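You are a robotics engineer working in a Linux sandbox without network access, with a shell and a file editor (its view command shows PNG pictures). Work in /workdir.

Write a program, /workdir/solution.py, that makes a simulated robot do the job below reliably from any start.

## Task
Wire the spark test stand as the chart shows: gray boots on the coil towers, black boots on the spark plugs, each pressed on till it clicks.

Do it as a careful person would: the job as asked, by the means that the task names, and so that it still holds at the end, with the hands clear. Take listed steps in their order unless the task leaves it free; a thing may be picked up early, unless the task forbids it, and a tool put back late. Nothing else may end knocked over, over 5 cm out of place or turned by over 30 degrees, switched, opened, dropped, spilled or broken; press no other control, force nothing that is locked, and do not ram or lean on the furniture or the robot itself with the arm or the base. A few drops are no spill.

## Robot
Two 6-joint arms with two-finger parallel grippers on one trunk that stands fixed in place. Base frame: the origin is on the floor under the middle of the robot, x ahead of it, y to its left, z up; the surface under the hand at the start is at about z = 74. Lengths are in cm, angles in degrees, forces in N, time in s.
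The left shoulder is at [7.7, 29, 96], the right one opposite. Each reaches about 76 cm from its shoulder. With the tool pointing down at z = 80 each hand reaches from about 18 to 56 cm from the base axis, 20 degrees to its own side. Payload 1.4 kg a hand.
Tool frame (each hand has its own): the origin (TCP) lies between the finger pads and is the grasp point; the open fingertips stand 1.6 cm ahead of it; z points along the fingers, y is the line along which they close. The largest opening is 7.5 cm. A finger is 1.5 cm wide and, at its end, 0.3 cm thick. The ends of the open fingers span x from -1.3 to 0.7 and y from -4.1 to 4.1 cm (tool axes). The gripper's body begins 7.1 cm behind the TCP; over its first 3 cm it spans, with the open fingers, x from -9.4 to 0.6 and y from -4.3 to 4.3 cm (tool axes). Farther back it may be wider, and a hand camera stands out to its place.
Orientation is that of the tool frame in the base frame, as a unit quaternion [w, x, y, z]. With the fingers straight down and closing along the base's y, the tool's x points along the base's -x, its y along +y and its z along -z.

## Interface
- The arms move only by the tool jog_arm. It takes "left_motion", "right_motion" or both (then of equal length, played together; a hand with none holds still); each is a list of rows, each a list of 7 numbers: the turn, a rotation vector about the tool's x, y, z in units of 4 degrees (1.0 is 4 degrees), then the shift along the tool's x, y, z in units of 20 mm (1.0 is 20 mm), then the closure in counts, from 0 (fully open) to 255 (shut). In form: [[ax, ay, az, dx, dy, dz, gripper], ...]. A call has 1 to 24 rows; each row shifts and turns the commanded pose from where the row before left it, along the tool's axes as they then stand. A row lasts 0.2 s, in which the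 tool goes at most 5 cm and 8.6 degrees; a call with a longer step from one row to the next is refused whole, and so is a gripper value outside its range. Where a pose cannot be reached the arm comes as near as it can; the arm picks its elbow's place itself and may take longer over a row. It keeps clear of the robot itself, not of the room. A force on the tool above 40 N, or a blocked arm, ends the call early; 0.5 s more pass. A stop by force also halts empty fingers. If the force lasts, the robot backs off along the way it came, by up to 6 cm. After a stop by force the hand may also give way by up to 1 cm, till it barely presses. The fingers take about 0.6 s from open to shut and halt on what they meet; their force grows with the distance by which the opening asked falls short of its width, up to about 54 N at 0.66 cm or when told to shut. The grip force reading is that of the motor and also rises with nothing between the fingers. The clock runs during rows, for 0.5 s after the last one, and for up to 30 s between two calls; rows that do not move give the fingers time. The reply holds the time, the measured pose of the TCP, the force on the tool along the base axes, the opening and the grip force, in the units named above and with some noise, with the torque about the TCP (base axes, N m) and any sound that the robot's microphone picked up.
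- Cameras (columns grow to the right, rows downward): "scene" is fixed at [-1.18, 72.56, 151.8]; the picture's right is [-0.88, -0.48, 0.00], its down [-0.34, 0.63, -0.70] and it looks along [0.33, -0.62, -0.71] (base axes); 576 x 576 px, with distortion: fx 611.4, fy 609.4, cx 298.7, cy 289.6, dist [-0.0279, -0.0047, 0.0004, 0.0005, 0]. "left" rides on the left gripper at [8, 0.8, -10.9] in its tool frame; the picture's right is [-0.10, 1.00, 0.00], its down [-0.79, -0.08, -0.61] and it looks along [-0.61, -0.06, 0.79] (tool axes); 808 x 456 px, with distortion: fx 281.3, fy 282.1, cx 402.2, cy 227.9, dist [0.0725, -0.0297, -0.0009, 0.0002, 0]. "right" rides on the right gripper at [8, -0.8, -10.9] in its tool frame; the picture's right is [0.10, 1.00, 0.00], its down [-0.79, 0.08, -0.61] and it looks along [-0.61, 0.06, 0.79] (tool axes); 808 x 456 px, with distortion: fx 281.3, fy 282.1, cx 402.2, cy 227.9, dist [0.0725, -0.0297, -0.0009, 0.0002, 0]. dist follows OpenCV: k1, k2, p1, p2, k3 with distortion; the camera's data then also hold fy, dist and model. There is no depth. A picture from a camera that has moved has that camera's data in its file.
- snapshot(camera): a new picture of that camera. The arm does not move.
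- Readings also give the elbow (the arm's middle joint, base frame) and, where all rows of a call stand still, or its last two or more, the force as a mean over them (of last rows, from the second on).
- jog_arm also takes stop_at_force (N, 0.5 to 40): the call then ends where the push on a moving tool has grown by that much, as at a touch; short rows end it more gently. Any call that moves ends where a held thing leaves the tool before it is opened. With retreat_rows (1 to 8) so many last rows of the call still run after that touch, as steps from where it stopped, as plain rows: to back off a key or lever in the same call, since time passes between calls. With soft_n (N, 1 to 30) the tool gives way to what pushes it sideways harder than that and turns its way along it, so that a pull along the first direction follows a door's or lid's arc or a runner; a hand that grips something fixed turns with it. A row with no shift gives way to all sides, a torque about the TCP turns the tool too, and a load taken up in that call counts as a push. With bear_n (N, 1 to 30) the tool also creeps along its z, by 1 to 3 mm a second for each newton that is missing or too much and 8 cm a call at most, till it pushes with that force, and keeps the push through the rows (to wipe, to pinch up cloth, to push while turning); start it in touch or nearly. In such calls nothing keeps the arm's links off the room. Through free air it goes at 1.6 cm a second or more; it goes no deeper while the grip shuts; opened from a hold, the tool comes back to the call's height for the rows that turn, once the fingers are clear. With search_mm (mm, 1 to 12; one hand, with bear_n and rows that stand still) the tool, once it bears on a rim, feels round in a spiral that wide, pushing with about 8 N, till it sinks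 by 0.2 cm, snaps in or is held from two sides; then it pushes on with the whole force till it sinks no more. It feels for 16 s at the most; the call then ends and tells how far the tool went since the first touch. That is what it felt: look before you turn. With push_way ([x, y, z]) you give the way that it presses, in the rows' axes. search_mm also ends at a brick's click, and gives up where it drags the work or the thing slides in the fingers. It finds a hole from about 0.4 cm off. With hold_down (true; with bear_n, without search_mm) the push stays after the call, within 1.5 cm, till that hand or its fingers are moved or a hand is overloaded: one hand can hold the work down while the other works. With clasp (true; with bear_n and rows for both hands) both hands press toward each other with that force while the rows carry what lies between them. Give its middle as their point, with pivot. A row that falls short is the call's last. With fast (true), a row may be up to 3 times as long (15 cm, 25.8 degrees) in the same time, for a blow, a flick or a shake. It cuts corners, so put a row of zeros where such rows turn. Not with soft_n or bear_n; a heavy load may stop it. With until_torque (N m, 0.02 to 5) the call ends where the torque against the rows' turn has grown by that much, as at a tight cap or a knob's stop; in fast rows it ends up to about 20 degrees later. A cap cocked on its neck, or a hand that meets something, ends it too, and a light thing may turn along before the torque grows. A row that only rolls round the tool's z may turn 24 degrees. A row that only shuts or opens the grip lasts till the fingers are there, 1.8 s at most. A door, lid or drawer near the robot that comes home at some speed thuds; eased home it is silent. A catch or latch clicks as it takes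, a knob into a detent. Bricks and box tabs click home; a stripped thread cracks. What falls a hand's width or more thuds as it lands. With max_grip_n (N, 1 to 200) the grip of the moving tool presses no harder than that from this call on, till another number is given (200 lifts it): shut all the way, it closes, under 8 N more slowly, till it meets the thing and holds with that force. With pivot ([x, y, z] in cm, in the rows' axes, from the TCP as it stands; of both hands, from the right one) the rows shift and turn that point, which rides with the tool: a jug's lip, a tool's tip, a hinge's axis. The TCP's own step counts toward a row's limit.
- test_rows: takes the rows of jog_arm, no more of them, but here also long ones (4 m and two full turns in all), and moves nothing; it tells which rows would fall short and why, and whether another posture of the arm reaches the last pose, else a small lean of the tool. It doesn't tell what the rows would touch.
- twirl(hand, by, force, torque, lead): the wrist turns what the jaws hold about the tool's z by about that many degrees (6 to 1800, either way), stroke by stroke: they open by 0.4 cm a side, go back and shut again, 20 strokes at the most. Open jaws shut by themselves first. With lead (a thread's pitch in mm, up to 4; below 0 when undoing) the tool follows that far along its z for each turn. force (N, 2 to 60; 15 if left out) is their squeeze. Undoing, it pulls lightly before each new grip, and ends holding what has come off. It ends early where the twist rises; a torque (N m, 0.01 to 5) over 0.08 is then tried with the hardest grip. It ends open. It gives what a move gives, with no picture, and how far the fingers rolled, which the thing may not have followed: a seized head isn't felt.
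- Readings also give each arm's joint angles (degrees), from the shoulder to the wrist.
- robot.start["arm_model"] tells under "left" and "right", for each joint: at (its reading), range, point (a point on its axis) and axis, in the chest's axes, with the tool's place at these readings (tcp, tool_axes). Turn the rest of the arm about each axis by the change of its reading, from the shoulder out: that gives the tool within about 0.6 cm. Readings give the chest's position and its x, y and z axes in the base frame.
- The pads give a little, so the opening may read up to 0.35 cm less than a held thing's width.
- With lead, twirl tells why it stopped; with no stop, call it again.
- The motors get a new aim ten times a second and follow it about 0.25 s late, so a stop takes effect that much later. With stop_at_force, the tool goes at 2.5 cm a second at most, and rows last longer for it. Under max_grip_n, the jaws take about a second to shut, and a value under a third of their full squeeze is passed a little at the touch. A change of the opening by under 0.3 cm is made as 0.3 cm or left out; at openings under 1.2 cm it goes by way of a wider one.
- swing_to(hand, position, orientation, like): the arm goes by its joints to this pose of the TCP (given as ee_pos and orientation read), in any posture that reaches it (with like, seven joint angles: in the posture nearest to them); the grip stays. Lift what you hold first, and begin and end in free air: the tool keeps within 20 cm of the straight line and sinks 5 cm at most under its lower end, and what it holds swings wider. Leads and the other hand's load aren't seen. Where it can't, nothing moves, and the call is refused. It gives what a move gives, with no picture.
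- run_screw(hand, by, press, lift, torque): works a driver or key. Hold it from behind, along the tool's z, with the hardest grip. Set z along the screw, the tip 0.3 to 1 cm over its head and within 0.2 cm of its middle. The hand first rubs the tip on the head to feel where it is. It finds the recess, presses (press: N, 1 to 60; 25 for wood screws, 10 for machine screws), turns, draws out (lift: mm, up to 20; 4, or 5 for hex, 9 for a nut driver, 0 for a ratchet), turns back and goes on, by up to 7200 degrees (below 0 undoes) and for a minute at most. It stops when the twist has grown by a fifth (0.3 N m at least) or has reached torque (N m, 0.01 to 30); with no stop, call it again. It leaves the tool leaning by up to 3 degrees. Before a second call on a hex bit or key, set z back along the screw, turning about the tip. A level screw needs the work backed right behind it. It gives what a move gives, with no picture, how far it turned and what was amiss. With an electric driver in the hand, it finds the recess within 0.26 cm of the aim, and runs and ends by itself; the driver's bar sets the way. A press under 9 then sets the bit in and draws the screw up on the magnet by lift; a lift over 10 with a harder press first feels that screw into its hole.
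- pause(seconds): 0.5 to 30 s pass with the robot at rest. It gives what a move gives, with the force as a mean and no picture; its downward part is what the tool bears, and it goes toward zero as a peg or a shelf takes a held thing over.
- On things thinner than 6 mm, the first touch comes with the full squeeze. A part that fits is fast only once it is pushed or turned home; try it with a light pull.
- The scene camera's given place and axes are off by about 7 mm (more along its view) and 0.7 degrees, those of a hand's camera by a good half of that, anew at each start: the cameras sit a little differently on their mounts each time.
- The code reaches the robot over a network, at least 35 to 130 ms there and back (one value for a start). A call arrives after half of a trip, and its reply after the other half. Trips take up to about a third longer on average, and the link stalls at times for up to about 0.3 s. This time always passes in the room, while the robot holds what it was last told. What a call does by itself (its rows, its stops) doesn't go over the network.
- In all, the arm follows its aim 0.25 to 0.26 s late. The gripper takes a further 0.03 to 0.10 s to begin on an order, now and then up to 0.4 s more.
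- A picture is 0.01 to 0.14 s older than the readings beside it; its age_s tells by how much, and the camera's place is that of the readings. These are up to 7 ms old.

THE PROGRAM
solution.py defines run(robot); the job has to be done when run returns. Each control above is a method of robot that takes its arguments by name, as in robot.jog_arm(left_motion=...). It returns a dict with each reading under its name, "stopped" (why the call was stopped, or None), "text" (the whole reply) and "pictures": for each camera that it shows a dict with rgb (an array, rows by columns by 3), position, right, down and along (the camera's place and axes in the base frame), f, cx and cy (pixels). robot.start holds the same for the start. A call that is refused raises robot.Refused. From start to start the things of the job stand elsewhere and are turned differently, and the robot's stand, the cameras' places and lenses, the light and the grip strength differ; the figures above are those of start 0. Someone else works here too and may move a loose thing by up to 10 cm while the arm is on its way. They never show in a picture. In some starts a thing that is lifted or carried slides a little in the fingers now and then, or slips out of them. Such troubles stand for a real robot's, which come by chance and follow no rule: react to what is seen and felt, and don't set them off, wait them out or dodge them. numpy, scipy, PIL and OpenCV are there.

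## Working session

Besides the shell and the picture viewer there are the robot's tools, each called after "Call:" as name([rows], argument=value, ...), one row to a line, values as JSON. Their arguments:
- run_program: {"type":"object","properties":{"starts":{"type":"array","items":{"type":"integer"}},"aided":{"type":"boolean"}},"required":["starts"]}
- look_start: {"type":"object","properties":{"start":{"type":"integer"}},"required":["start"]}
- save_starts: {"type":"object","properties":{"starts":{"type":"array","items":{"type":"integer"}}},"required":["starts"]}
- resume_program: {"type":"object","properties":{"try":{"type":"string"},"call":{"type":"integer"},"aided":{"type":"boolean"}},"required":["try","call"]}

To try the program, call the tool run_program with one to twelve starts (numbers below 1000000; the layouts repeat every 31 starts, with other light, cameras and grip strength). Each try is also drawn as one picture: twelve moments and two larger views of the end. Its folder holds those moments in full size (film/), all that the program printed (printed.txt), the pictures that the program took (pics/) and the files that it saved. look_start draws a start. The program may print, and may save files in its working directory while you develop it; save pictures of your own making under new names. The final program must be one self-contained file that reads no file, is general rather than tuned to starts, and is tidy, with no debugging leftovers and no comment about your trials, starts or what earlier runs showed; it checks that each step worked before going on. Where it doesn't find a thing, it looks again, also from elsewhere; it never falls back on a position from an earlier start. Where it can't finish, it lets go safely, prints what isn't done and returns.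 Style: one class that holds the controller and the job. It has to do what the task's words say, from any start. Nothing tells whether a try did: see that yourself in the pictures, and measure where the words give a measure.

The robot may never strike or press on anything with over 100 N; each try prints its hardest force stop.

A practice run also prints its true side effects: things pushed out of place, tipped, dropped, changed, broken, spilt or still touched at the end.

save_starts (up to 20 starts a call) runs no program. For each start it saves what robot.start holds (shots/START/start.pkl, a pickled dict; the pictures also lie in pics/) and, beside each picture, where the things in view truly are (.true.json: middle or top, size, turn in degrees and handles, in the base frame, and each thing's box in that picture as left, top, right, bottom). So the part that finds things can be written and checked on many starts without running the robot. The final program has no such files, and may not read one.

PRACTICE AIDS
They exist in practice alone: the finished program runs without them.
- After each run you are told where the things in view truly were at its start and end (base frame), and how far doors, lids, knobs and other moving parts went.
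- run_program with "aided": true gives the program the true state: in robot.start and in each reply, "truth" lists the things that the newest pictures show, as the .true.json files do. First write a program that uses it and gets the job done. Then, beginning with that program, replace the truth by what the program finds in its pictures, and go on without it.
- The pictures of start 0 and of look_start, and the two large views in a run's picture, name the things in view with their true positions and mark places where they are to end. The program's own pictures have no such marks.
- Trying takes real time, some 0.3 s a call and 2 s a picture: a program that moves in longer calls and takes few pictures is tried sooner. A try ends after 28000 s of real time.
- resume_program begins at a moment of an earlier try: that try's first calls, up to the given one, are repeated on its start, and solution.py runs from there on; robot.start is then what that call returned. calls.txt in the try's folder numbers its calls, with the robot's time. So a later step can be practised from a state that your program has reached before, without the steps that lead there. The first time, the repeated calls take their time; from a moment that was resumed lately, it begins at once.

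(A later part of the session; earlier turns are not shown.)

```bash
cd /workdir; wc -l src/*.py dev/wrap.py; cat mk.sh; cat src/a_head.py src/c_arm.py
```

```text
    58 src/a_head.py
   259 src/b_vision.py
    84 src/c_arm.py
    65 src/d_hand.py
   109 src/e_stand.py
   258 src/f_boots.py
   105 src/f_cables.py
    61 src/g_calib.py
   163 src/h_space.py
   775 src/j_job.py
   133 dev/wrap.py
  2070 total
#!/bin/bash
# [EXP=file] mk.sh STOP [RESUME]
cd /workdir; cat src/*.py dev/wrap.py $EXP > solution.py; echo "STOP = ${1:-99}; RESUME = '${2}'" >> solution.py; python -c "import ast;ast.parse(open('solution.py').read())"
import itertools
from contextlib import suppress
from copy import copy
from types import SimpleNamespace

import cv2
import numpy as np
from scipy.spatial import KDTree
from scipy.spatial.transform import Rotation

cv2.setNumThreads(1)
X, Y, Z = np.eye(3)
TABLE = 74.0


# ---------------------------------------------------------------- geometry

def unit(v):
    v = np.asarray(v, float)
    return v / np.maximum(np.linalg.norm(v, axis=-1, keepdims=True), 1e-12)


def turn(vector):
    """Rotation matrix of a rotation vector in radians."""
    return cv2.Rodrigues(np.asarray(vector, float))[0]


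def turn_of(matrix):
    return Rotation.from_matrix(matrix).as_rotvec()


def frame(rotation=np.eye(3), origin=(0, 0, 0)):
    pose = np.tile(np.eye(4), np.broadcast_shapes(np.shape(rotation)[:-2], np.shape(origin)[:-1]) + (1, 1))
    pose[..., :3, :3], pose[..., :3, 3] = rotation, origin
    return pose


def inverse(pose):
    return frame(pose[:3, :3].T, -pose[:3, :3].T @ pose[:3, 3])


def apply(pose, points):
    return np.asarray(points, float) @ pose[:3, :3].T + pose[:3, 3]


def nudge(step):
    """Small motion: rotation vector, then shift."""
    return frame(turn(step[:3]), step[3:6])


def step_of(pose):
    return np.r_[turn_of(pose[:3, :3]), pose[:3, 3]]


def across(axis):
    """Two unit vectors square to an axis; the first one is level."""
    first = unit(np.cross(Z if abs(axis[2]) < 0.99 else X, axis))
    return first, np.cross(axis, first)


# --------------------------------------------------------------- kinematics

HANDS = {"left": 1, "right": -1}
DOWN = np.diag([-1.0, 1.0, -1.0])
BASE = np.array([6.0, 30.0, 96.0])
WRIST = np.array([-4.42, 0.0, -16.62])
SHOULDER, UPPER_ARM, FOREARM, LINK, CROOK = 2.0, 26.4, 25.22, 7.4, np.radians(13.76)
STIFFNESS = 100 * np.array([400, 600, 600, 24, 15, 10.0])  # N cm per rad
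LIMITS = np.radians([[-148, 173], [-88, 118], [2, 175], [-88, 85], [2, 178], [-118, 118]])


def about(axis, angles):
    """Rotation matrices about a coordinate axis (0, 1 or 2), for any array of angles."""
    angles = np.asarray(angles, float)
    i, j = (axis + 1) % 3, (axis + 2) % 3
    matrices = np.zeros(angles.shape + (3, 3))
    matrices[..., axis, axis] = 1
    matrices[..., i, i] = matrices[..., j, j] = np.cos(angles)
    matrices[..., j, i], matrices[..., i, j] = np.sin(angles), -np.sin(angles)
    return matrices


def attitude(yaw=0.0, pitch=0.0, roll=0.0):
    """Tool axes: fingers down, tipped ahead by pitch, leant about the heading by roll (degrees)."""
    return about(2, np.radians(yaw)) @ about(0, np.radians(roll)) @ about(1, -np.radians(pitch)) @ DOWN


def mirrored(hand, poses):
    """The right arm is the mirror image of the left one."""
    flip = np.array([1, HANDS[hand], 1, 1])
    return poses * flip * flip[:, None]


def joints_for(hand, poses, errors=0.0):
    """Joint readings for tool poses, and how far (rad) they stay from a limit; negative out of reach."""
    poses = mirrored(hand, poses)
    wrist = poses[..., :3, 3] + poses[..., :3, :3] @ WRIST - BASE
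    azimuth = np.arctan2(wrist[..., 1], wrist[..., 0])
    local = about(2, -azimuth) @ poses[..., :3, :3] @ DOWN
    dip = np.arctan2(local[..., 0, 2], local[..., 2, 2])
    out = np.hypot(wrist[..., 0], wrist[..., 1]) - SHOULDER + LINK * np.sin(dip)
    up = wrist[..., 2] + LINK * np.cos(dip)
    cosine = (out ** 2 + up ** 2 - UPPER_ARM ** 2 - FOREARM ** 2) / (2 * UPPER_ARM * FOREARM)
    bend = np.arccos(np.clip(cosine, -1, 1))
    lift = np.arctan2(out, up) - np.arctan2(FOREARM * np.sin(bend), UPPER_ARM + FOREARM * np.cos(bend))
    joints = np.stack([-azimuth, lift, bend + CROOK, np.pi + dip - lift - bend - CROOK,
                       np.arccos(np.clip(local[..., 1, 2], -1, 1)),
                       np.arctan2(local[..., 1, 0], local[..., 1, 1])], axis=-1) - errors
    room = np.minimum(joints - LIMITS[:, 0], LIMITS[:, 1] - joints).min(axis=-1)
    return joints, np.minimum(room, 3 * (0.97 - cosine))


def chain(hand, joints):
    """Tool pose for joint angles, with each joint's axis and a point on it."""
    heading = about(2, -joints[0])
    slopes = np.cumsum(joints[1:4]) - [0, CROOK, 0]
    links = np.array([UPPER_ARM, FOREARM, LINK])[:, None] * np.stack([np.sin(slopes), 0 * slopes, np.cos(slopes)], 1)
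    knees = BASE + np.cumsum(np.vstack([SHOULDER * X, links]), axis=0) @ heading.T
    dipped = heading @ about(1, slopes[2] - np.pi)
    leant = dipped @ about(0, joints[4] - np.pi / 2)
    axes = leant @ about(2, joints[5]) @ DOWN
    flip = np.array([1, HANDS[hand], 1])
    spins = np.array([-Z, heading[:, 1], heading[:, 1], heading[:, 1], dipped[:, 0], leant[:, 2]])
    return (mirrored(hand, frame(axes, knees[3] - axes @ WRIST)), spins * flip * HANDS[hand],
            np.vstack([BASE, knees, knees[3]]) * flip)


def yielding(hand, joints, point, force):
    """How far the soft joints must be commanded beyond their angles to exert a force at a point."""
    _, spins, origins = chain(hand, joints)
    return np.cross(spins, point - origins) @ force / STIFFNESS


def joint_path(hand, stops, stride):
    """Joint angles from stop to stop, in steps that shift the tool by a stride at most."""
    path = []
    for start, end in zip(stops, stops[1:]):
        poses = [chain(hand, joints)[0] for joints in np.linspace(start, end, 9)]
        turns, shifts = 8 * np.linalg.norm([step_of(inverse(a) @ b).reshape(2, 3) for a, b in zip(poses, poses[1:])],
                                           axis=2).max(axis=0)
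        path += list(np.linspace(start, end, int(max(shifts / stride, turns / 0.12, abs(end - start).max() / 0.11)) + 2)[1:])
    return path
```

```bash
cd /workdir; cat src/j_job.py
```

```text
# --------------------------------------------------------------------- job

WIRING = {"A": "3", "B": "2", "C": "1", "D": "6", "E": "4", "F": "7", "G": "8", "H": "5"}

# Each lead with the posts that its boots go to in turn. The towers are filled from the middle out. The hand can't
# get to a tower under a black boot, so some black boots wait on another plug, unclicked.
MOVES = "D:D3 E:E4 F:F5 G:G6 H:H G:8 F:7 D:6 H:5 C:C3 B:B2 A:A C:1 A:3"
HUNG = {"gray": 1.7, "black": 1.9}
PARKED = np.radians([-58, 5, 92, 80, 90, 0])
STAND_OFF = 1.3  # how far before a post a boot is brought to its height
ABOVE_ALL = 14.5
HANGING = 24.0  # held this high by one boot, a lead hangs clear of the table
TOUCH = 20.0  # the force at which a hand that comes down stops
AWKWARD, BLOCKED = 1.2, 5.0  # costs of a plan: from here on it is avoided, and from there on never tried
SIDE_VIEWS = ((-4, 25, -90), (16, 25, -90), (14, 39, -90), (-4, 39, -90))  # x, y and heading, on the left
WIDER_VIEWS = ((-8, 6, 0), (-10, 22, -60), (-8, 48, -70), (10, 50, -70), (26, 34, -70))
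BLACK_VIEWS = ((((0, 0), (3, -60)), (1,)), (((-7, -40), (7, 20)), (1, 3.5, 6)),  # shifts and headings; heights
               (((-3, -90), (-9, 20)), (1, 3.5, 6)))
DRAWS = ((-2.5, 0, 0), (-4, 0, 0), (-4, 3, 0), (-4, -3, 0), (-1, 4, 0), (-1, -4, 0), (-6, 0, 0))
TRIM_LIMIT = np.radians([1, 1, 1.2, 3.5, 3.5, 3.5])


class SparkStandWirer:
    """Wires the stand lead by lead. All poses are in the stand's frame; a step that fails raises RuntimeError."""

    def __init__(self, robot):
        self.robot, self.reply = robot, robot.start
        self.model, self.fixed, self.chart = stand_model(), stand_balls(), chart_balls(frame(origin=28 * X))
        self.errors, self.covariance, self.sightings = ERROR_MEAN.copy(), np.diag(ERROR_SPREAD ** 2), []
        self.aim = {hand: self.reading(hand) for hand in HANDS}
        self.nominal = {hand: inverse(self.aim[hand]) @ view_of(robot.start["pictures"][hand]).pose for hand in HANDS}
        self.mount = dict(self.nominal)
        self.offset = {hand: np.zeros(6) for hand in HANDS}  # true joint angles less read ones, as last seen
        self.trim = {hand: np.zeros(6) for hand in HANDS}  # commanded joint angles less those reached
        self.counts = dict.fromkeys(HANDS, 0)
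        self.adrift = set()  # hands whose commanded pose is known only roughly, since they were stopped
        self.hand = "left"
        self.held = None  # the boot in the fingers, in the tool's frame
        self.places, self.depths = {}, {}  # the post that each (lead, kind) is on; how deep on each post
        self.loose, self.cables = [], np.zeros((0, 4))  # boots and bits of cable on the table, as last seen
        self.lying, self.spurned = [], []  # the leads that were left on the table; where picks have failed
        self.trail = []  # the way that the held boot has come
        self.clicked = False

    # ---- arm control

    def reading(self, hand):
        axes = Rotation.from_quat(np.roll(self.reply[hand + "_orientation"], -1)).as_matrix()
        return frame(axes, self.reply[hand + "_ee_pos"])

    def gap(self):
        return self.reply[self.hand + "_finger_gap"]

    def joints(self):
        return joints_for(self.hand, self.reading(self.hand))[0]

    def joints_at(self, pose):
        return joints_for(self.hand, stand_pose(self.errors) @ pose, self.offset[self.hand])[0]

    def pose_at(self, joints):
        return inverse(stand_pose(self.errors)) @ chain(self.hand, joints + self.offset[self.hand])[0]

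    def tool(self):
        return self.pose_at(self.joints())

    def jog(self, rows, **options):
        """Play rows of turns and shifts; returns whether they ran through."""
        hand = self.hand
        for first in range(0, len(rows), 24):
            motion = [[*map(float, row), self.counts[hand]] for row in rows[first:first + 24]]
            self.reply = self.robot.jog_arm(**{hand + "_motion": motion}, **options)
            self.clicked |= "snap" in self.reply["text"]
            if self.reply["stopped"] or "out of reach" in self.reply["text"]:
                self.aim[hand], self.trim[hand] = self.reading(hand), np.zeros(6)
                self.adrift.add(hand)
                return False
        return True

    def anchor(self):
        """Give the commanded pose outright, so that it is known exactly again."""
        hand, aim = self.hand, self.aim[self.hand]
        with suppress(self.robot.Refused):
            self.reply = self.robot.swing_to(
                hand=hand, position=aim[:3, 3].tolist(), like=self.reply[hand + "_joint angles"],
                orientation=np.roll(Rotation.from_matrix(aim[:3, :3]).as_quat(), 1).tolist())
            self.adrift.remove(hand)

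    def drive(self, stops, stride=1.5, **options):
        """Command the arm through these joint angles."""
        hand, rows = self.hand, []
        for joints in joint_path(hand, [joints_for(hand, self.aim[hand])[0], *stops], stride):
            pose = chain(hand, np.clip(joints, *LIMITS.T))[0]
            rows.append(step_of(inverse(self.aim[hand]) @ pose) / np.repeat([np.radians(4), 2], 3))
            self.aim[hand] = pose
        return self.jog(rows + [np.zeros(6)], **options)

    def reach(self, goal, tolerance=0.15, tries=3, **options):
        """Bring the tool to a pose nearby, making up for the joints' sag and friction."""
        target, trim = self.joints_at(goal), self.trim
        for _ in range(tries):
            if not self.drive([target + trim[self.hand]], **options):
                return False
            miss = step_of(inverse(goal) @ self.tool())
            if np.linalg.norm(miss[3:]) < tolerance and np.linalg.norm(miss[:3]) < 0.03:
                break
            trim[self.hand] = np.clip(trim[self.hand] + 0.8 * (target - self.joints()), -TRIM_LIMIT, TRIM_LIMIT)
        return np.linalg.norm(miss[3:]) < 0.6

    def raised(self, pose, height):
        """Joint angles for a pose lifted by so much, and drawn toward the shoulder if the reach needs it."""
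        hand, based = self.hand, stand_pose(self.errors) @ frame(origin=height * Z) @ pose
        inward = unit((BASE * [1, HANDS[hand], 1] - based[:3, 3]) * [1, 1, 0])
        pulls = np.r_[0:25, -1:-12:-1] * (height > 0)
        joints, room = joints_for(hand, frame(origin=np.outer(pulls, inward)) @ based, self.offset[hand])
        return np.clip(joints[(np.minimum(room, 0.12) - 0.002 * abs(pulls)).argmax()], *(LIMITS + [0.05, -0.05]).T)

    def travel(self, goal, floor=ABOVE_ALL):
        """Go to a pose by the lowest clear way that keeps the tool above a floor."""
        hand = self.hand
        self.offset[hand] = joint_errors(self.errors, hand).copy()
        ends, balls, routes = (self.tool(), goal), self.obstacles(), []
        for rise in (0, 3, 6, 10, 15):
            stops = [self.raised(end, max(floor - end[2, 3], 0) + rise) for end in ends]
            poses = np.array([self.pose_at(joints) for joints in joint_path(hand, stops, 2.5)])
            low = np.maximum(floor - 1 - poses[:, 2, 3], 0)
            routes.append(((self.strain(hand, poses, self.gap(), balls, 1.5) + low).max() + 0.03 * rise, stops))
        self.follow([*min(routes, key=lambda route: route[0])[1], self.joints_at(goal)])
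        if hand in self.adrift and not self.held:
            self.anchor()

    def follow(self, stops):
        """Go through these joint angles in free air."""
        self.trail += [self.joints(), *stops]
        self.trim[self.hand] *= 0.3
        if not self.drive([joints + self.trim[self.hand] for joints in stops], 2.5 if self.held else 4.5):
            raise RuntimeError("the arm was stopped on its way")

    def use(self, hand):
        """Work with this hand; the other one is parked first."""
        if hand != self.hand:
            self.park()
            self.hand = hand

    def park(self):
        self.travel(self.pose_at(PARKED))

    def open_to(self, gap):
        counts = round(255 * (1 - gap / 7.5))
        if counts != self.counts[self.hand]:
            self.counts[self.hand] = counts
            self.jog([np.zeros(6)])

    # ---- seeing

    def picture(self):
        return view_of(self.robot.snapshot(camera=self.hand)["pictures"][self.hand])

    def look(self, view=None, gap=None, place=True):
        """A picture from the hand, placed on the stand; this also refines what is known of the arm's errors."""
        hand, view, mount = self.hand, view or self.picture(), self.mount[self.hand]
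        joints = joints_for(hand, view.pose @ inverse(self.nominal[hand]))[0]
        view.pose = mount
        view.hidden = grown(hand_mask(view, gap or self.gap()), 1)
        in_hand = covered(view, [boot_hull(self.held)] if self.held else [])
        view.pose = expected = self.pose_at(joints) @ mount
        if not place:
            return view
        boots = covered(view, [boot_hull(boot) for boot in self.mounted()])
        jacobian = camera_pose(self.errors, hand, joints, mount)[1]
        information = register(view, self.model, grown(view.hidden | view.red | in_hand | boots, 3), expected,
                               jacobian @ self.covariance @ jacobian.T + UNMODELLED,
                               widely=sum(seen.hand == hand for seen in self.sightings) < 6)
        if information is not None:
            self.sightings = [seen for seen in self.sightings[-70:]
                              if seen.hand != hand or np.abs(seen.joints - joints).max() > 0.08]
            self.sightings.append(SimpleNamespace(
                hand=hand, joints=joints, mount=mount, pose=view.pose,
                weight=information @ np.linalg.inv(4 * np.eye(6) + UNMODELLED @ information)))
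            self.errors, self.covariance = calibrate(self.errors, self.sightings)
            self.offset[hand] = joints_for(hand, stand_pose(self.errors) @ view.pose @ inverse(mount))[0] - joints
        return view

    def find_the_stand(self):
        """Find the stand roughly, from the hand that sees it best."""
        for attempt in range(4):
            found = []
            for self.hand in HANDS:
                if attempt:
                    self.drive([np.radians([30 - 12 * attempt, 12, 85, 95 - 12 * attempt, 90, 20 * attempt - 30])], 4.5)
                view = self.picture() if attempt else view_of(self.robot.start["pictures"][self.hand])
                pose, view.pose = view.pose, self.nominal[self.hand]
                blocked, view.pose = grown(hand_mask(view, self.gap()), 6) | view.red, pose
                found.append((*find_stand(view, self.model, blocked), self.hand))
            found.sort(key=lambda result: -result[1])
            stand, match, _ = found[0]
            if match > 0.65:
                self.errors[12:] = *stand[:3, 3], turn_of(stand[:3, :3])[2]
                self.covariance[12:, 12:] = np.diag([1, 1, 0.01, 0.003])
                return [hand for *_, hand in found]
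        raise RuntimeError("the stand wasn't found")

    def calibrate_hands(self):
        """Find each camera on its hand and each hand on the stand."""
        hands = self.find_the_stand()
        for self.hand in hands:
            first, gap = self.picture(), self.gap()
            self.travel(self.viewpoint([2, 21 * HANDS[self.hand], 0], -20 * HANDS[self.hand], 30), 22)
            self.open_to(OPENING["gray"])
            shots = [(first, gap), (self.picture(), self.gap())]
            self.mount[self.hand] = find_mount([(copy(view), gap) for view, gap in shots], self.nominal[self.hand])[0]
            for view, gap in shots:
                self.look(view, gap)
            self.park()

    def viewpoint(self, target, heading, distance):
        """A tool pose from which the hand's camera has a target well in view, looking about along a heading."""
        swing, pitch, lean, extra = np.array(list(itertools.product(
            range(-60, 61, 15), range(-10, 41, 10), (0, 15, -15), (-4, 0, 4)))).T
        axes = attitude(heading + swing, pitch, lean)
        eye = self.mount[self.hand][:3, 3] + (distance + extra)[:, None] * unit([-0.33, 0, 1])
        poses = frame(axes, target - (axes @ eye[:, :, None])[..., 0])
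        dislike = (swing / 60) ** 2 + ((pitch - 5) / 50) ** 2 + (lean / 40) ** 2 + (extra / 10) ** 2
        return poses[(self.strain(self.hand, poses, 3.5, self.obstacles(), 2.5) * 3 + dislike).argmin()]

    def survey(self, spots, heights=(1.0,)):
        """Look at each (place, heading, distance) and note the loose boots at these heights; returns the views."""
        views, boots = [], []
        for place, heading, distance in spots:
            self.travel(self.viewpoint(place, heading, distance))
            view = self.look(place=abs(place[1]) < 35)
            view.hidden |= grown(covered(view, [boot_hull(boot) for boot in self.mounted()]), 4)
            views.append(view)
            boots += [boot for height in heights for boot in loose_boots(view, distance + 14, height)]
        self.loose = distinct([triangulated(boot, views) for boot in distinct(boots)])
        self.cables = np.zeros((0, 4))
        return views

    def mounted(self, but=None):
        return [boot_on(post, depth) for post, depth in self.depths.items() if post != but]

    # ---- planning

    def obstacles(self, but=None):
        """Balls for the chart, the stand and the boots on it, less one post and its boot."""
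        balls = self.fixed
        if but:
            balls = balls[(np.linalg.norm(balls[:, 1:3] - tip_of(but)[1:], axis=1) > 0.01)]
        return np.vstack([balls, self.chart] + [boot_balls(boot) for boot in self.mounted(but)])

    def strain(self, hand, poses, gap, balls, margin=0.6):
        """How near each tool pose comes to the arm's limits or to a collision: 0 is well clear, 2 or more touches."""
        shape, poses = poses.shape[:-2], poses.reshape(-1, 4, 4)
        based = stand_pose(self.errors) @ poses
        joints, room = joints_for(hand, based, joint_errors(self.errors, hand))
        misread = inverse(based[room.argmax()]) @ chain(hand, joints[room.argmax()])[0]
        corners = hand_corners(based, hand, gap)
        platform = np.minimum(platform_clearance(corners), platform_clearance(hand_corners(based @ misread, hand, gap)))
        heights = corners[..., 2] - TABLE
        return 2 * (shortfall(room, 0.14) + shortfall(platform - 0.1, margin)
                    + shortfall(ball_clearance(poses, gap, balls), margin)
                    + shortfall(heights.min(axis=1), margin / 2) + shortfall(heights[:, :8].min(axis=1), 3)).reshape(shape)

    def post_strain(self, hand, post, grips):
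        """For each lean and grip: the strain of putting a boot on a post, or taking it off."""
        kind, balls = kind_of(post), self.obstacles(post)
        width = 2 * PROFILE[kind][-1, 1] - 0.1
        on, off = (boot_on(post, d).pose @ ROLLS[:, None] @ grips for d in (SEATED[kind] + 0.2, -STAND_OFF))
        above = lifted(on, ROLLS[:, None], 5)
< truncated lines 271-487 >
... 0.65, 1)])
        outlines = lead.points[::4] @ np.swapaxes(moves[..., :3, :3], -1, -2) + moves[..., None, :3, 3]
        balls, retaken = self.obstacles(), moves[-1] @ lie @ frame(attitude(0, 15), [2.3, 0, 1])
        cost = (self.strain(self.hand, moves[1:] @ tool, 0.6, balls, 1.5).sum(axis=0)
                + np.minimum(self.strain(self.hand, retaken, 3.2, balls, 2.5), 4)
                + self.crowding(outlines, []).mean(axis=0) + self.crowding(outlines[-1], self.lying)
                + 2 * shortfall(41 - abs(retaken[:, 1, 3]), 8)
                + (1 + unit(shifts) @ lie[:3, 0]) + 0.02 * np.linalg.norm(shifts, axis=1) + 0.2 * abs(options[:, 2]))
        way = moves[:, cost.argmin()] @ tool
        if apart(lead.points, self.chart[self.chart[:, 2] < 2]).min() < 2:  # drawn up from under the chart, which stays put
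            way = frame(origin=np.outer((17, 13, 7, 0), Z)) @ [tool, *way]
        self.follow([self.joints_at(pose) for pose in (*way, frame(origin=-1.5 * Z) @ way[-1])])
        self.release()

    def draw(self, boot, shift):
        """Shift a loose boot a little, by the cable just behind it."""
        cable, gap, balls, plans = along(boot, np.linspace(-1.4, -3.0, 5)), OPENING["cable"], self.obstacles(), []
        pitch, lean = np.array(list(itertools.product(range(-16, 21, 3), (0, 8, -8)))).T
        poses = off_table(frame(boot_pose([0, 0, 0], heading_of(boot))[:3, :3] @ attitude(0, pitch, lean), cable[2]), gap, 0.3)
        moved = frame(origin=shift + 1.5 * Z) @ poses
        for hand in HANDS:
            cost = (self.strain(hand, poses, gap, balls) + self.strain(hand, moved, gap, balls) / 2
                    + (pitch / 60) ** 2 + (lean / 30) ** 2 + 0.3 * (hand != self.hand))
            plans.append(SimpleNamespace(cost=cost.min(), hand=hand, pose=poses[cost.argmin()], cable=cable))
        plan = min(plans, key=lambda plan: plan.cost)
        self.use(plan.hand)
        self.pinch(boot, plan)
        self.drive([self.joints_at(frame(origin=shift - Z) @ self.tool())])
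        self.release()

    def pull_off(self, source, post):
        """Take the boot off a post."""
        plan = self.approach(boot_on(source, self.depths[source]), source, post)
        self.reach(levelled(self.see_on(source)) @ plan.roll @ plan.grip)
        self.grip(self.see_on(source))
        if self.slide(source, boot_on(source, 0).pose @ plan.roll, -0.7, 38) > 0:
            self.held = None
            raise RuntimeError("the boot wouldn't come off")
        self.forget(source)
        self.trail = [self.joints()]

    def check_held(self):
        """Look, and see how the boot lies in the fingers now."""
        view = self.look()
        view.pose = self.mount[self.hand]
        seen = self.gap() > 0.7 and fit_held(view, self.held, self.gap())
        if not seen:
            raise RuntimeError("the boot has slipped")
        self.held = seen

    def grip_now(self):
        return inverse(levelled(self.held) @ frame(about(0, np.pi)))

    def mouth(self, post):
        """Where the held boot's mouth is from a post's tip."""
        return apply(self.tool(), along(self.held, length_of(self.held.kind))) - tip_of(post)

    def slide(self, post, rolled, depth, most):
        """Push or pull the held boot along a post to a depth, with a force that grows while it sticks."""
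        hand, force, at = self.hand, 1.0, self.mouth(post)[0]
        way = np.sign(depth - at)
        self.clicked = False
        while way * (depth - at) > 0 and force < (most if at > 0.45 or way < 0 else 9) and not (self.clicked and way > 0):
            goal = frame(origin=(at + 0.35 * way) * X) @ rolled @ self.grip_now()
            target = self.joints_at(goal)
            point = apply(stand_pose(self.errors), tip_of(post))
            push = yielding(hand, target, point, way * force * stand_pose(self.errors)[:3, 0])
            if not self.drive([target + self.trim[hand] + push]):
                break
            gained = way * (self.mouth(post)[0] - at)
            at += way * gained
            force = max(force + (max(1.6, 0.2 * force) if gained < 0.2 else min(4 * (0.4 - gained), 0.8)), 0)
            level = frame(origin=(way * gained - 0.35 * way) * X) @ goal
            self.trim[hand] = np.clip(self.trim[hand] + 0.4 * (self.joints_at(level) - self.joints()),
                                      -TRIM_LIMIT, TRIM_LIMIT)
        self.drive([self.joints()])
        return self.mouth(post)[0]

    def way_in(self, post):
        """Tool poses that bring a hanging lead down before a tower, slewed so that it misses the robot's platform."""
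        side, room, y = side_of(post), self.errors[12] - PLATFORM[1, 0], tip_of(post)[1]
        if room < 17.5:  # the lead's bend has to swing in under the platform
            slew, y, low = 1.3, y + 8 * side, TOWER_Z + 0.3
            stops = [(slew, -6, y, HANGING), (slew, -6, y, low), (0, -5, y, low)]
        else:
            slew, y = np.arccos(min((room - 6.5) / 16.5, 1)), y + 4 * side
            stops = [(slew, -6, y, HANGING), (slew, -6, y, 9)]
        return [boot_pose(place, -side * angle) @ self.grip_now()
                for angle, *place in [(max(slew, 1.0), -6, 26 * side, HANGING), *stops]]

    def lay_down(self, side, roll=0.0):
        """Lay the held lead on a free spot; rolled far enough, it comes to lie on its other side."""
        spots = np.array(list(itertools.product(range(-7, 18, 2), side * np.arange(22, 39, 4), -side * np.radians([90, 70, 110, 45]))))
        poses, grip = boot_pose(np.c_[spots[:, :2], np.full(len(spots), 3 if roll else 1.6)], spots[:, 2]), self.grip_now()
        outline = np.array([(x, y * side, 0, 1) for x in range(-16, 6, 2) for y in (-2, 1.5, 5)])
        low = poses @ frame(about(0, roll)) @ grip
        high = frame(origin=(HANGING - 3 - grip[2, 3] / 2) * Z + (11 if roll else 2) * side * poses[:, :3, 1]) @ low
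        retaken = poses @ frame(attitude(0, 15), [2, 0, 1])
        strain = sum(self.strain(self.hand, ends, 3.2, self.obstacles(), 1.0) for ends in (low, high, retaken))
        best = (strain + self.crowding(outline @ np.swapaxes(poses, 1, 2), self.lying)
                + 0.01 * np.hypot(spots[:, 0] + 3, abs(spots[:, 1]) - 26)).argmin()
        self.travel(high[best], HANGING - 2)
        self.follow([self.joints_at(pose) for pose in (frame(origin=-7 * Z) @ high[best], low[best])])
        self.release()

    def release(self):
        """Open the fingers and draw the hand back."""
        self.held = None
        self.open_to(3.2)
        self.reach(self.tool() @ frame(origin=-2.5 * Z), 1)
        self.reach(frame(origin=3 * Z) @ self.tool(), 1)

    def line_up(self, post, rolled, shift):
        """Bring the held boot's mouth just before a post's tip, so much above it; returns whether it is there."""
        self.reach(frame(origin=-STAND_OFF * X) @ rolled @ self.grip_now(), 0.3, 2)
        for _ in range(3):
            self.reach(frame(origin=-0.6 * X) @ rolled @ self.grip_now(), 0.1, 4)
            self.check_held()
            miss = np.linalg.norm(self.mouth(post)[1:] - [0, shift])
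            if miss < 0.17:
                break
        return miss < 0.35

    def put(self, post, home):
        """Carry the held boot to a post and press it on: till it clicks, or only so far that it hangs there."""
        kind = self.held.kind
        roll = ROLLS[self.post_strain(self.hand, post, self.grip_now()[None]).argmin()]
        rolled = boot_on(post, 0).pose @ roll
        before = frame(origin=-STAND_OFF * X) @ rolled @ self.grip_now()
        if kind == "black":
            self.travel(lifted(before, rolled, 3))
        else:
            self.travel(before, 0)
        self.check_held()
        for shift in (0, 0.2, -0.2, 0.4, -0.4):
            shifted = frame(origin=shift * Z) @ rolled
            if not self.line_up(post, shifted, shift):
                self.trim[self.hand] *= 0
                continue
            reached = self.slide(post, shifted, 3.2 if home else HUNG[kind], 48 if home else 17)
            if self.clicked or (not home and reached > 0.8):
                self.depths[post] = SEATED[kind] if self.clicked else reached
                break
            self.slide(post, shifted, -0.5, 25)
        else:
            raise RuntimeError("the boot wouldn't go on")
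        self.held = None
        self.open_to(OPENING[kind])
        self.reach(lifted(self.tool(), rolled, 5), 1)

    # ---- the job

    def fetch(self, post):
        """Bring a loose lead before a tower. One that lies awkwardly or upside down is first laid down anew."""
        side = side_of(post)
        for patience in (4, 3, 2, 1, 0):
            lead = self.find_lead(post)
            upside_down = patience > 1 and "gray" in lead.boots and wing_of(lead) != side
            if not upside_down and self.bother(lead, post) < AWKWARD + 2 * (patience < 2):
                self.pick_up(lead.boots["gray"], post)
                first, *rest = self.way_in(post)
                self.travel(first, HANGING)
                return self.follow([self.joints_at(pose) for pose in rest])
            pinch = self.plan_pinch(lead)
            if self.bother(lead, None) > pinch.cost + (AWKWARD if upside_down else 0.4):
                self.tow(lead, pinch)
            else:
                self.pick_up(lead.boots["gray"], None, -0.35 * side * upside_down)
                self.lay_down(side, 1.3 * side * upside_down)
        raise RuntimeError("no lead could be laid ready")

    def take_black(self, lead, post):
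        """Pick up the black boot of a lead that is on its tower. If it lies awkwardly, it is first drawn aside."""
        def trouble(shift):
            flat = SimpleNamespace(kind="black", pose=boot_pose(along(boot, 2.1) * [1, 1, 0] + shift + 0.88 * Z, heading_of(boot)))
            others = np.vstack([other.points for other in self.lying] + [99 * X])
            return self.plan(flat, None, post).cost + 2 * shortfall(apart(along(flat, np.arange(-3.0, 6)), others).min(), 2.5)

        for patience in (2, 1, 0):
            boot = self.find_black(lead)
            self.loose = [other for other in self.loose if other is not boot]
            cost = self.plan(boot, None, post).cost + 1.5 * is_propped(boot)
            if cost < AWKWARD or not patience:
                break
            least, shift = min((trouble(shift) + 0.06 * np.linalg.norm(shift), shift) for shift in DRAWS)
            if least > cost - 0.3:
                break
            self.draw(boot, shift)
        self.pick_up(boot, post)

    def move(self, lead, post):
        """Bring one of a lead's boots to a post."""
        kind, source = kind_of(post), self.places.get((lead, kind_of(post)))
        if post in self.depths and post != source:
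            raise RuntimeError("another boot is still on that post")
        if source:
            self.pull_off(source, post)
        elif kind == "black" and (lead, "gray") in self.places:
            self.take_black(lead, post)
        elif kind == "gray" and (lead, "black") not in self.places:
            self.fetch(post)
        else:
            raise RuntimeError("the gray boot isn't on its tower")
        try:
            self.put(post, post in (lead, WIRING[lead]))
        except RuntimeError:
            if source and self.gap() > 0.7:
                self.put(source, False)
                self.places[lead, kind] = source
            raise
        self.places[lead, kind] = post
        self.see_on(post)

    def take_off(self, lead):
        """Lay a lead that is on the stand by one boot only back on the table."""
        posts = [post for (name, _), post in self.places.items() if name == lead]
        if len(posts) == 1:
            self.pull_off(posts[0], None)
            self.follow([self.joints_at(pose) for pose in self.way_in(posts[0])[::-1]])
            self.lay_down(side_of(lead))

    def let_go(self):
        """Put what the hand holds back where it came from, and lift the hand clear."""
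        if self.held and self.gap() > 0.12:
            self.drive([joints + self.trim[self.hand] for joints in self.trail[::-1]], 2.5)
        self.release()

    def attempt(self, tries, step, *arguments):
        """Try a step so many times at most; returns whether it worked."""
        for _ in range(tries):
            try:
                step(*arguments)
                return True
            except (RuntimeError, self.robot.Refused) as trouble:
                print(f"{' '.join((step.__name__, *arguments))}: {trouble}")
                self.let_go()
        return False

    def wire(self, lead, posts):
        """Take a lead's boots to these posts in turn. A fresh lead that gives trouble is begun again."""
        done = 0
        for _ in range(3):
            while done < len(posts) and self.attempt(2, self.move, lead, posts[done]):
                done += 1
            if done == len(posts):
                return
            if done == 1 and posts[0] in TOWERS:
                self.attempt(2, self.take_off, lead)
                done = int((lead, "gray") in self.places)

    def inspect(self):
        """Look along the stand, and note how deep each boot sits or that it is gone."""
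        sights = {post: [] for post in self.depths}
        for y in (-12, -6, 0, 6, 12):
            self.use("left" if self.errors[13] + y > 0 else "right")
            self.travel(self.viewpoint([1, y, 6], 0, 21), 17)
            view = self.look()
            for post in sights:
                if abs(tip_of(post)[1] - y) < 9:
                    expected = boot_on(post, self.depths[post])
                    boot = fit_boot(view, expected)
                    depth = along(boot, length_of(boot.kind))[0] - tip_of(post)[0]
                    sights[post].append((boot.merit, depth, view.share > 0 and post_is_bare(view, expected)))
        for post, seen in sights.items():
            merit, depth, _ = max(seen)
            if merit > 0.7:
                self.depths[post] = depth
            elif all(bare for *_, bare in seen):
                self.forget(post)

    def undone(self):
        """Each lead and post where the boot isn't home."""
        return [(lead, post) for lead, plug in WIRING.items() for post in (lead, plug)
                if self.places.get((lead, kind_of(post))) != post or self.depths[post] < SEATED[kind_of(post)] - 0.4]

    def run(self):
        if self.attempt(2, self.calibrate_hands):
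            for lead, posts in (entry.split(":") for entry in MOVES.split()):
                self.wire(lead, posts)
            self.attempt(2, self.inspect)
            for lead, post in self.undone():
                self.attempt(2, self.move, lead, post)
            self.attempt(3, self.park)
        missing = ", ".join(f"the {kind_of(post)} boot of lead {lead} on {post}" for lead, post in self.undone())
        print(f"Not done: {missing}." if missing else "All leads are wired.")


def run(robot):
    SparkStandWirer(robot).run()
```

```bash
cd /workdir; sed -n 264,492p src/j_job.py
```

```text
    def post_strain(self, hand, post, grips):
        """For each lean and grip: the strain of putting a boot on a post, or taking it off."""
        kind, balls = kind_of(post), self.obstacles(post)
        width = 2 * PROFILE[kind][-1, 1] - 0.1
        on, off = (boot_on(post, d).pose @ ROLLS[:, None] @ grips for d in (SEATED[kind] + 0.2, -STAND_OFF))
        above = lifted(on, ROLLS[:, None], 5)
        return 0.8 * LEANS[:, None] ** 2 + np.maximum.reduce([
            self.strain(hand, on, OPENING[kind], balls), self.strain(hand, on, width, balls),
            self.strain(hand, off, width, balls), self.strain(hand, above, width, balls[:0]) / 2])

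    def finger_room(self, poses, boot):
        """For each sidestep and tool pose: the room that the open fingers have about a loose boot."""
        gap, poses = OPENING[boot.kind], poses.reshape(-1, 4, 4)
        clutter = np.vstack([self.cables] + [boot_balls(other) for other in self.loose
                                             if np.linalg.norm(along(other, 0.5) - along(boot, 0.5)) > 1.1])
        return np.array([np.minimum(ball_clearance(poses @ frame(origin=step * Y), gap, clutter), 0.6 - abs(step))
                         for step in SIDESTEPS])

    def table_strain(self, hand, boot, grips, lean):
        """For each lean and grip: the strain of taking a loose boot."""
        rolled, gap = levelled(boot) @ ROLLS[:, None], OPENING[boot.kind]
        poses, balls = rolled @ grips, self.obstacles()
        return (self.strain(hand, poses, gap, balls) + self.strain(hand, lifted(poses, rolled, 4.5), gap, balls) / 2
                + np.minimum(0.3 * shortfall(self.finger_room(poses, boot).max(axis=0), 0.4), 1.5).reshape(poses.shape[:2])
                + (1.5 + 10 * abs(lean)) * (LEANS[:, None] - lean) ** 2)

    def plan(self, boot, source, post, hands=HANDS, lean=0.0):
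        """The hand, lean and grip that suit taking a boot and, if one is given, putting it on a post.

        The cost leaves out what the post alone would cost.
        """
        (grips, dislike), plans, least = grip_choices(boot.kind, either_way=not (source or post)), [], np.inf
        for hand in hands:
            ahead = dislike + (self.post_strain(hand, post, grips).min(axis=0) if post else 0)
            cost = self.post_strain(hand, source, grips) if source else self.table_strain(hand, boot, grips, lean)
            cost, least = cost + ahead + 0.15 * (hand != self.hand), min(least, ahead.min())
            roll, grip = np.unravel_index(cost.argmin(), cost.shape)
            plans.append(SimpleNamespace(cost=cost.min(), hand=hand, roll=ROLLS[roll], grip=grips[grip]))
        best = min(plans, key=lambda plan: plan.cost)
        best.cost -= least
        return best

    def plan_pinch(self, lead):
        """Where the present hand best takes a lead by its cable."""
        (poses, nodes, dislike), gap, balls = pinch_choices(lead), OPENING["cable"], self.obstacles()
        poses = off_table(poses, gap, 0.3)
        clutter = np.vstack([np.c_[other.points, GIRTH] for other in [lead] + self.lying])
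        cost = (dislike + self.strain(self.hand, poses, gap, balls, 1.2) + self.failures_at(lead.points[nodes])
                + self.strain(self.hand, frame(origin=4 * Z) @ poses, gap, balls, 1.2) / 2
                + np.minimum(0.5 * shortfall(ball_clearance(poses, gap, clutter), 0.6), 3))
        best = cost.argmin()
        return SimpleNamespace(cost=cost[best], pose=poses[best], cable=lead.points[nodes[best] - 2:nodes[best] + 3])

    def crowding(self, outlines, leads):
        """For each set of points on the table: how near it comes to these leads, to fixed things or to the table's edge."""
        balls = self.obstacles()
        taken = KDTree(np.vstack([balls[balls[:, 2] < 5, :2]] + [lead.points[:, :2] for lead in leads]))
        return (6 * shortfall(taken.query(outlines[..., :2])[0], 3).mean(axis=-1)
                + 6 * shortfall(outlines[..., 0].min(axis=-1) + 14, 4))

    def failures_at(self, points):
        return np.sum([np.linalg.norm(points - spot, axis=-1) < 2 for spot in self.spurned], axis=0)

    def bother(self, lead, post):
        """How hard it is to take a lead by its gray boot and, if one is given, put that on a post."""
        gray = lead.boots.get("gray")
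        if not gray:
            return BLOCKED
        return self.plan(gray, None, post).cost + 0.7 * self.failures_at(along(gray, 2.0)) + 4 * max(0.8 - gray.merit, 0)

    # ---- finding boots

    def find_lead(self, post):
        """The loose lead that is best taken next to a tower: on top of the others, and most in the way."""
        def dislike(lead):
            return (min(self.bother(lead, post), 2) / 2 + 3 * sum(max(beneath(lead, other), 0) for other in leads)
                    + 0.06 * apart(lead.points, tip_of(post)[None] - 7 * X).min() + self.failures_at(lead.points).max() / 2
                    + 1.5 * (len(lead.boots) < 2) + 3 * ("gray" not in lead.boots))

        near = side_of(post)
        fixed_ends = np.array([along(boot, -1.0) for boot in self.mounted()] + [99 * X])
        for side, spots in ((near, SIDE_VIEWS), (near, WIDER_VIEWS), (-near, SIDE_VIEWS)):
            self.use("left" if side > 0 else "right")
            views = self.survey([([x, y * side, 0], heading * side, 28) for x, y, heading in spots])
            chart, match = find_chart(views)
            if match > 0.75:
                self.chart = chart_balls(chart)
            leads = traced_leads(views, [boot for boot in self.loose if boot.merit > 0.55])
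            choices = [lead for lead in leads if np.linalg.norm(lead.points[:, None] - fixed_ends, axis=2).min() > 1.5]
            if choices:
                best = min(choices, key=dislike)
                self.lying = [lead for lead in leads if lead is not best]
                return best
        raise RuntimeError("no loose lead was found")

    def find_black(self, lead):
        """The loose black boot whose cable runs toward that of a lead's gray boot."""
        tower = self.places[lead, "gray"]
        tip, side = tip_of(tower), side_of(tower)
        self.use("left" if side > 0 else "right")
        junction, bend = np.array([-5.5, tip[1] + 7 * side, 1]), np.array([-15, tip[1] + 2.5 * side, 1])
        foreign = [other.boots["black"] for other in self.lying if "black" in other.boots]

        def misfit(boot):
            known = any(np.linalg.norm(along(boot, 0.0) - along(other, 0.0)) < 1.5 for other in foreign)
            return (np.linalg.norm(along(boot, -10.0) - bend) + 0.5 * np.linalg.norm(along(boot, 0.0) - junction)
                    + 9 * known + 10 * max(0.8 - boot.merit, 0))

        for looks, heights in BLACK_VIEWS:
            self.survey([(junction + [1.5, shift * side, 0], heading * side, 23) for shift, heading in looks], heights)
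            boots = [boot for boot in self.loose if boot.kind == "black" and misfit(boot) < 14]
            if boots:
                return min(boots, key=misfit)
        raise RuntimeError("the black boot wasn't found")

    def see_on(self, post):
        """The boot that hangs or sits on a post, as it shows from here."""
        view, expected = self.look(), boot_on(post, self.depths[post], (4, 5, 0.35, 0.3, 0.2))
        boot = fit_boot(view, expected)
        if boot.merit < 0.4 and not view.share:
            raise RuntimeError("the stand can't be made out")
        if boot.merit < 0.4 and not post_is_bare(view, expected):
            return expected
        mouth = along(boot, length_of(boot.kind)) - tip_of(post)
        if boot.merit < 0.4 or np.linalg.norm(mouth[1:]) > 0.7:
            self.forget(post)
            raise RuntimeError(f"the boot has come off {post}")
        self.depths[post] = mouth[0]
        return boot

    def forget(self, post):
        self.places = {boot: place for boot, place in self.places.items() if place != post}
        del self.depths[post]

    # ---- handling boots

    def approach(self, boot, source, post, lean=0.0):
        """Open the hand above a boot, on the table or on a source post, so that it can go on to another post."""
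        plan = self.plan(boot, source, post, HANDS, lean)
        if plan.cost > BLOCKED:
            raise RuntimeError("the hand can't get at the boot")
        self.use(plan.hand)
        self.open_to(OPENING[boot.kind])
        rolled = levelled(boot) @ plan.roll
        self.travel(lifted(rolled @ plan.grip, rolled, 5))
        return plan

    def squeeze(self, least, most):
        """Shut the fingers; returns whether they press on something of such a width."""
        self.open_to(0)
        return least < self.gap() < most and self.reply[self.hand + "_gripper_force"] > 15

    def grip(self, boot):
        before = carried(inverse(self.tool()), boot)
        if along(before, STATION[boot.kind])[2] > 1.6:
            raise RuntimeError("the fingers didn't get down beside the boot")
        if not self.squeeze(0.8, 2.3):
            raise RuntimeError("the fingers missed the boot")
        self.held, self.trail = gripped(before), [self.joints()]

    def pick_up(self, boot, post, lean=0.0):
        """Take a boot from the table, finding it anew on the way down."""
        self.spurned.append(along(boot, 2.0))
        plan = self.approach(boot, None, post, lean)
        propped = is_propped(boot)
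        for height in (2.2, 0, None):
            view = self.look()
            seen = fit_boot(view, loosened(boot, 3, 0.2) if propped else on_table(view, boot, 0.3))
            if height and not (seen.merit > 0.5 and shade_fits(view, seen, 0.1)):
                seen = look_alike(view, boot)
            if seen and seen.merit > 0.5:
                self.loose = [carried(frame(origin=along(seen, 1.5) - along(boot, 1.5)), other) for other in self.loose]
                boot = seen
            elif not behind_cable(view, boot):
                raise RuntimeError("the boot isn't where it was seen")
            if height:
                self.cables = cable_balls(view, boot)
                plan = self.plan(boot, None, post, [self.hand], lean)
                if plan.cost > BLOCKED:
                    raise RuntimeError("the hand can't get at the boot")
            if height is not None:
                rolled = levelled(boot) @ plan.roll
                room = self.finger_room(rolled @ plan.grip, boot)[:, 0]
                goal = rolled @ plan.grip @ frame(origin=SIDESTEPS[(room - 0.3 * abs(SIDESTEPS)).argmax()] * Y)
                self.reach(off_table(lifted(goal, rolled, height), self.gap(), 0.15), stop_at_force=TOUCH)
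        self.grip(boot)
        self.follow([self.joints_at(lifted(self.tool(), rolled, 4))])
        if self.gap() < 0.8:
            raise RuntimeError("the boot has slipped")
        self.spurned.pop()

    def pinch(self, boot, plan):
        """Take a boot's lead by its cable and lift that a little."""
        if plan.cost > BLOCKED:
            raise RuntimeError("the hand can't get at the lead")
        self.spurned.append(plan.cable[2])
        self.open_to(OPENING["cable"])
        self.travel(frame(origin=4 * Z) @ plan.pose)
        view, shifts = self.look(), np.outer(np.arange(-1.5, 1.51, 0.1), unit(plan.pose[:3, 1] * [1, 1, 0]))
        misfit = np.nan_to_num(off_cable(view, plan.cable + shifts[:, None]), nan=0.5) @ [0.1, 0.25, 0.3, 0.25, 0.1]
        best = (misfit + 0.1 * (shifts ** 2).sum(axis=1)).argmin()
        if misfit[best] > 0.4:
            raise RuntimeError("the cable isn't where it was seen")
        goal = frame(origin=shifts[best]) @ plan.pose
        self.reach(frame(origin=0.8 * Z) @ goal, 0.2)
        sunk = frame(origin=(-1.2 if plan.cable[2, 2] < 0.5 else -0.5) * Z) @ goal
        self.drive([self.joints_at(sunk) + self.trim[self.hand]], stop_at_force=TOUCH)
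        self.drive([self.joints()])
        if not self.squeeze(0.12, 1.3):
            raise RuntimeError("the fingers missed the cable")
        self.held, self.trail = carried(inverse(self.tool()), boot), [self.joints()]
        self.follow([self.joints_at(frame(origin=2.5 * Z) @ self.tool())])
        self.spurned.pop()

    def tow(self, lead, plan):
        """Drag a lead along the table by its cable, to where its gray boot is easier to take."""
        self.pinch(next(iter(lead.boots.values())), plan)
        tool, lie = self.tool(), levelled(lead.boots["gray"]) if "gray" in lead.boots else lie_of(lead)
        options = np.array(list(itertools.product(range(-18, 13, 2), range(-20, 21, 2), np.radians([0, 15, -15, 30, -30]))))
        options = options[np.hypot(options[:, 0], options[:, 1]) > 5]
        shifts = options * [1, 1, 0]
        moves = np.array([frame(about(2, part * options[:, 2]), tool[:3, 3] + part * shifts) @ frame(origin=-tool[:3, 3])
                          for part in (0.3, 0.65, 1)])
        outlines = lead.points[::4] @ np.swapaxes(moves[..., :3, :3], -1, -2) + moves[..., None, :3, 3]
        balls, retaken = self.obstacles(), moves[-1] @ lie @ frame(attitude(0, 15), [2.3, 0, 1])
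        cost = (self.strain(self.hand, moves[1:] @ tool, 0.6, balls, 1.5).sum(axis=0)
                + np.minimum(self.strain(self.hand, retaken, 3.2, balls, 2.5), 4)
                + self.crowding(outlines, []).mean(axis=0) + self.crowding(outlines[-1], self.lying)
```

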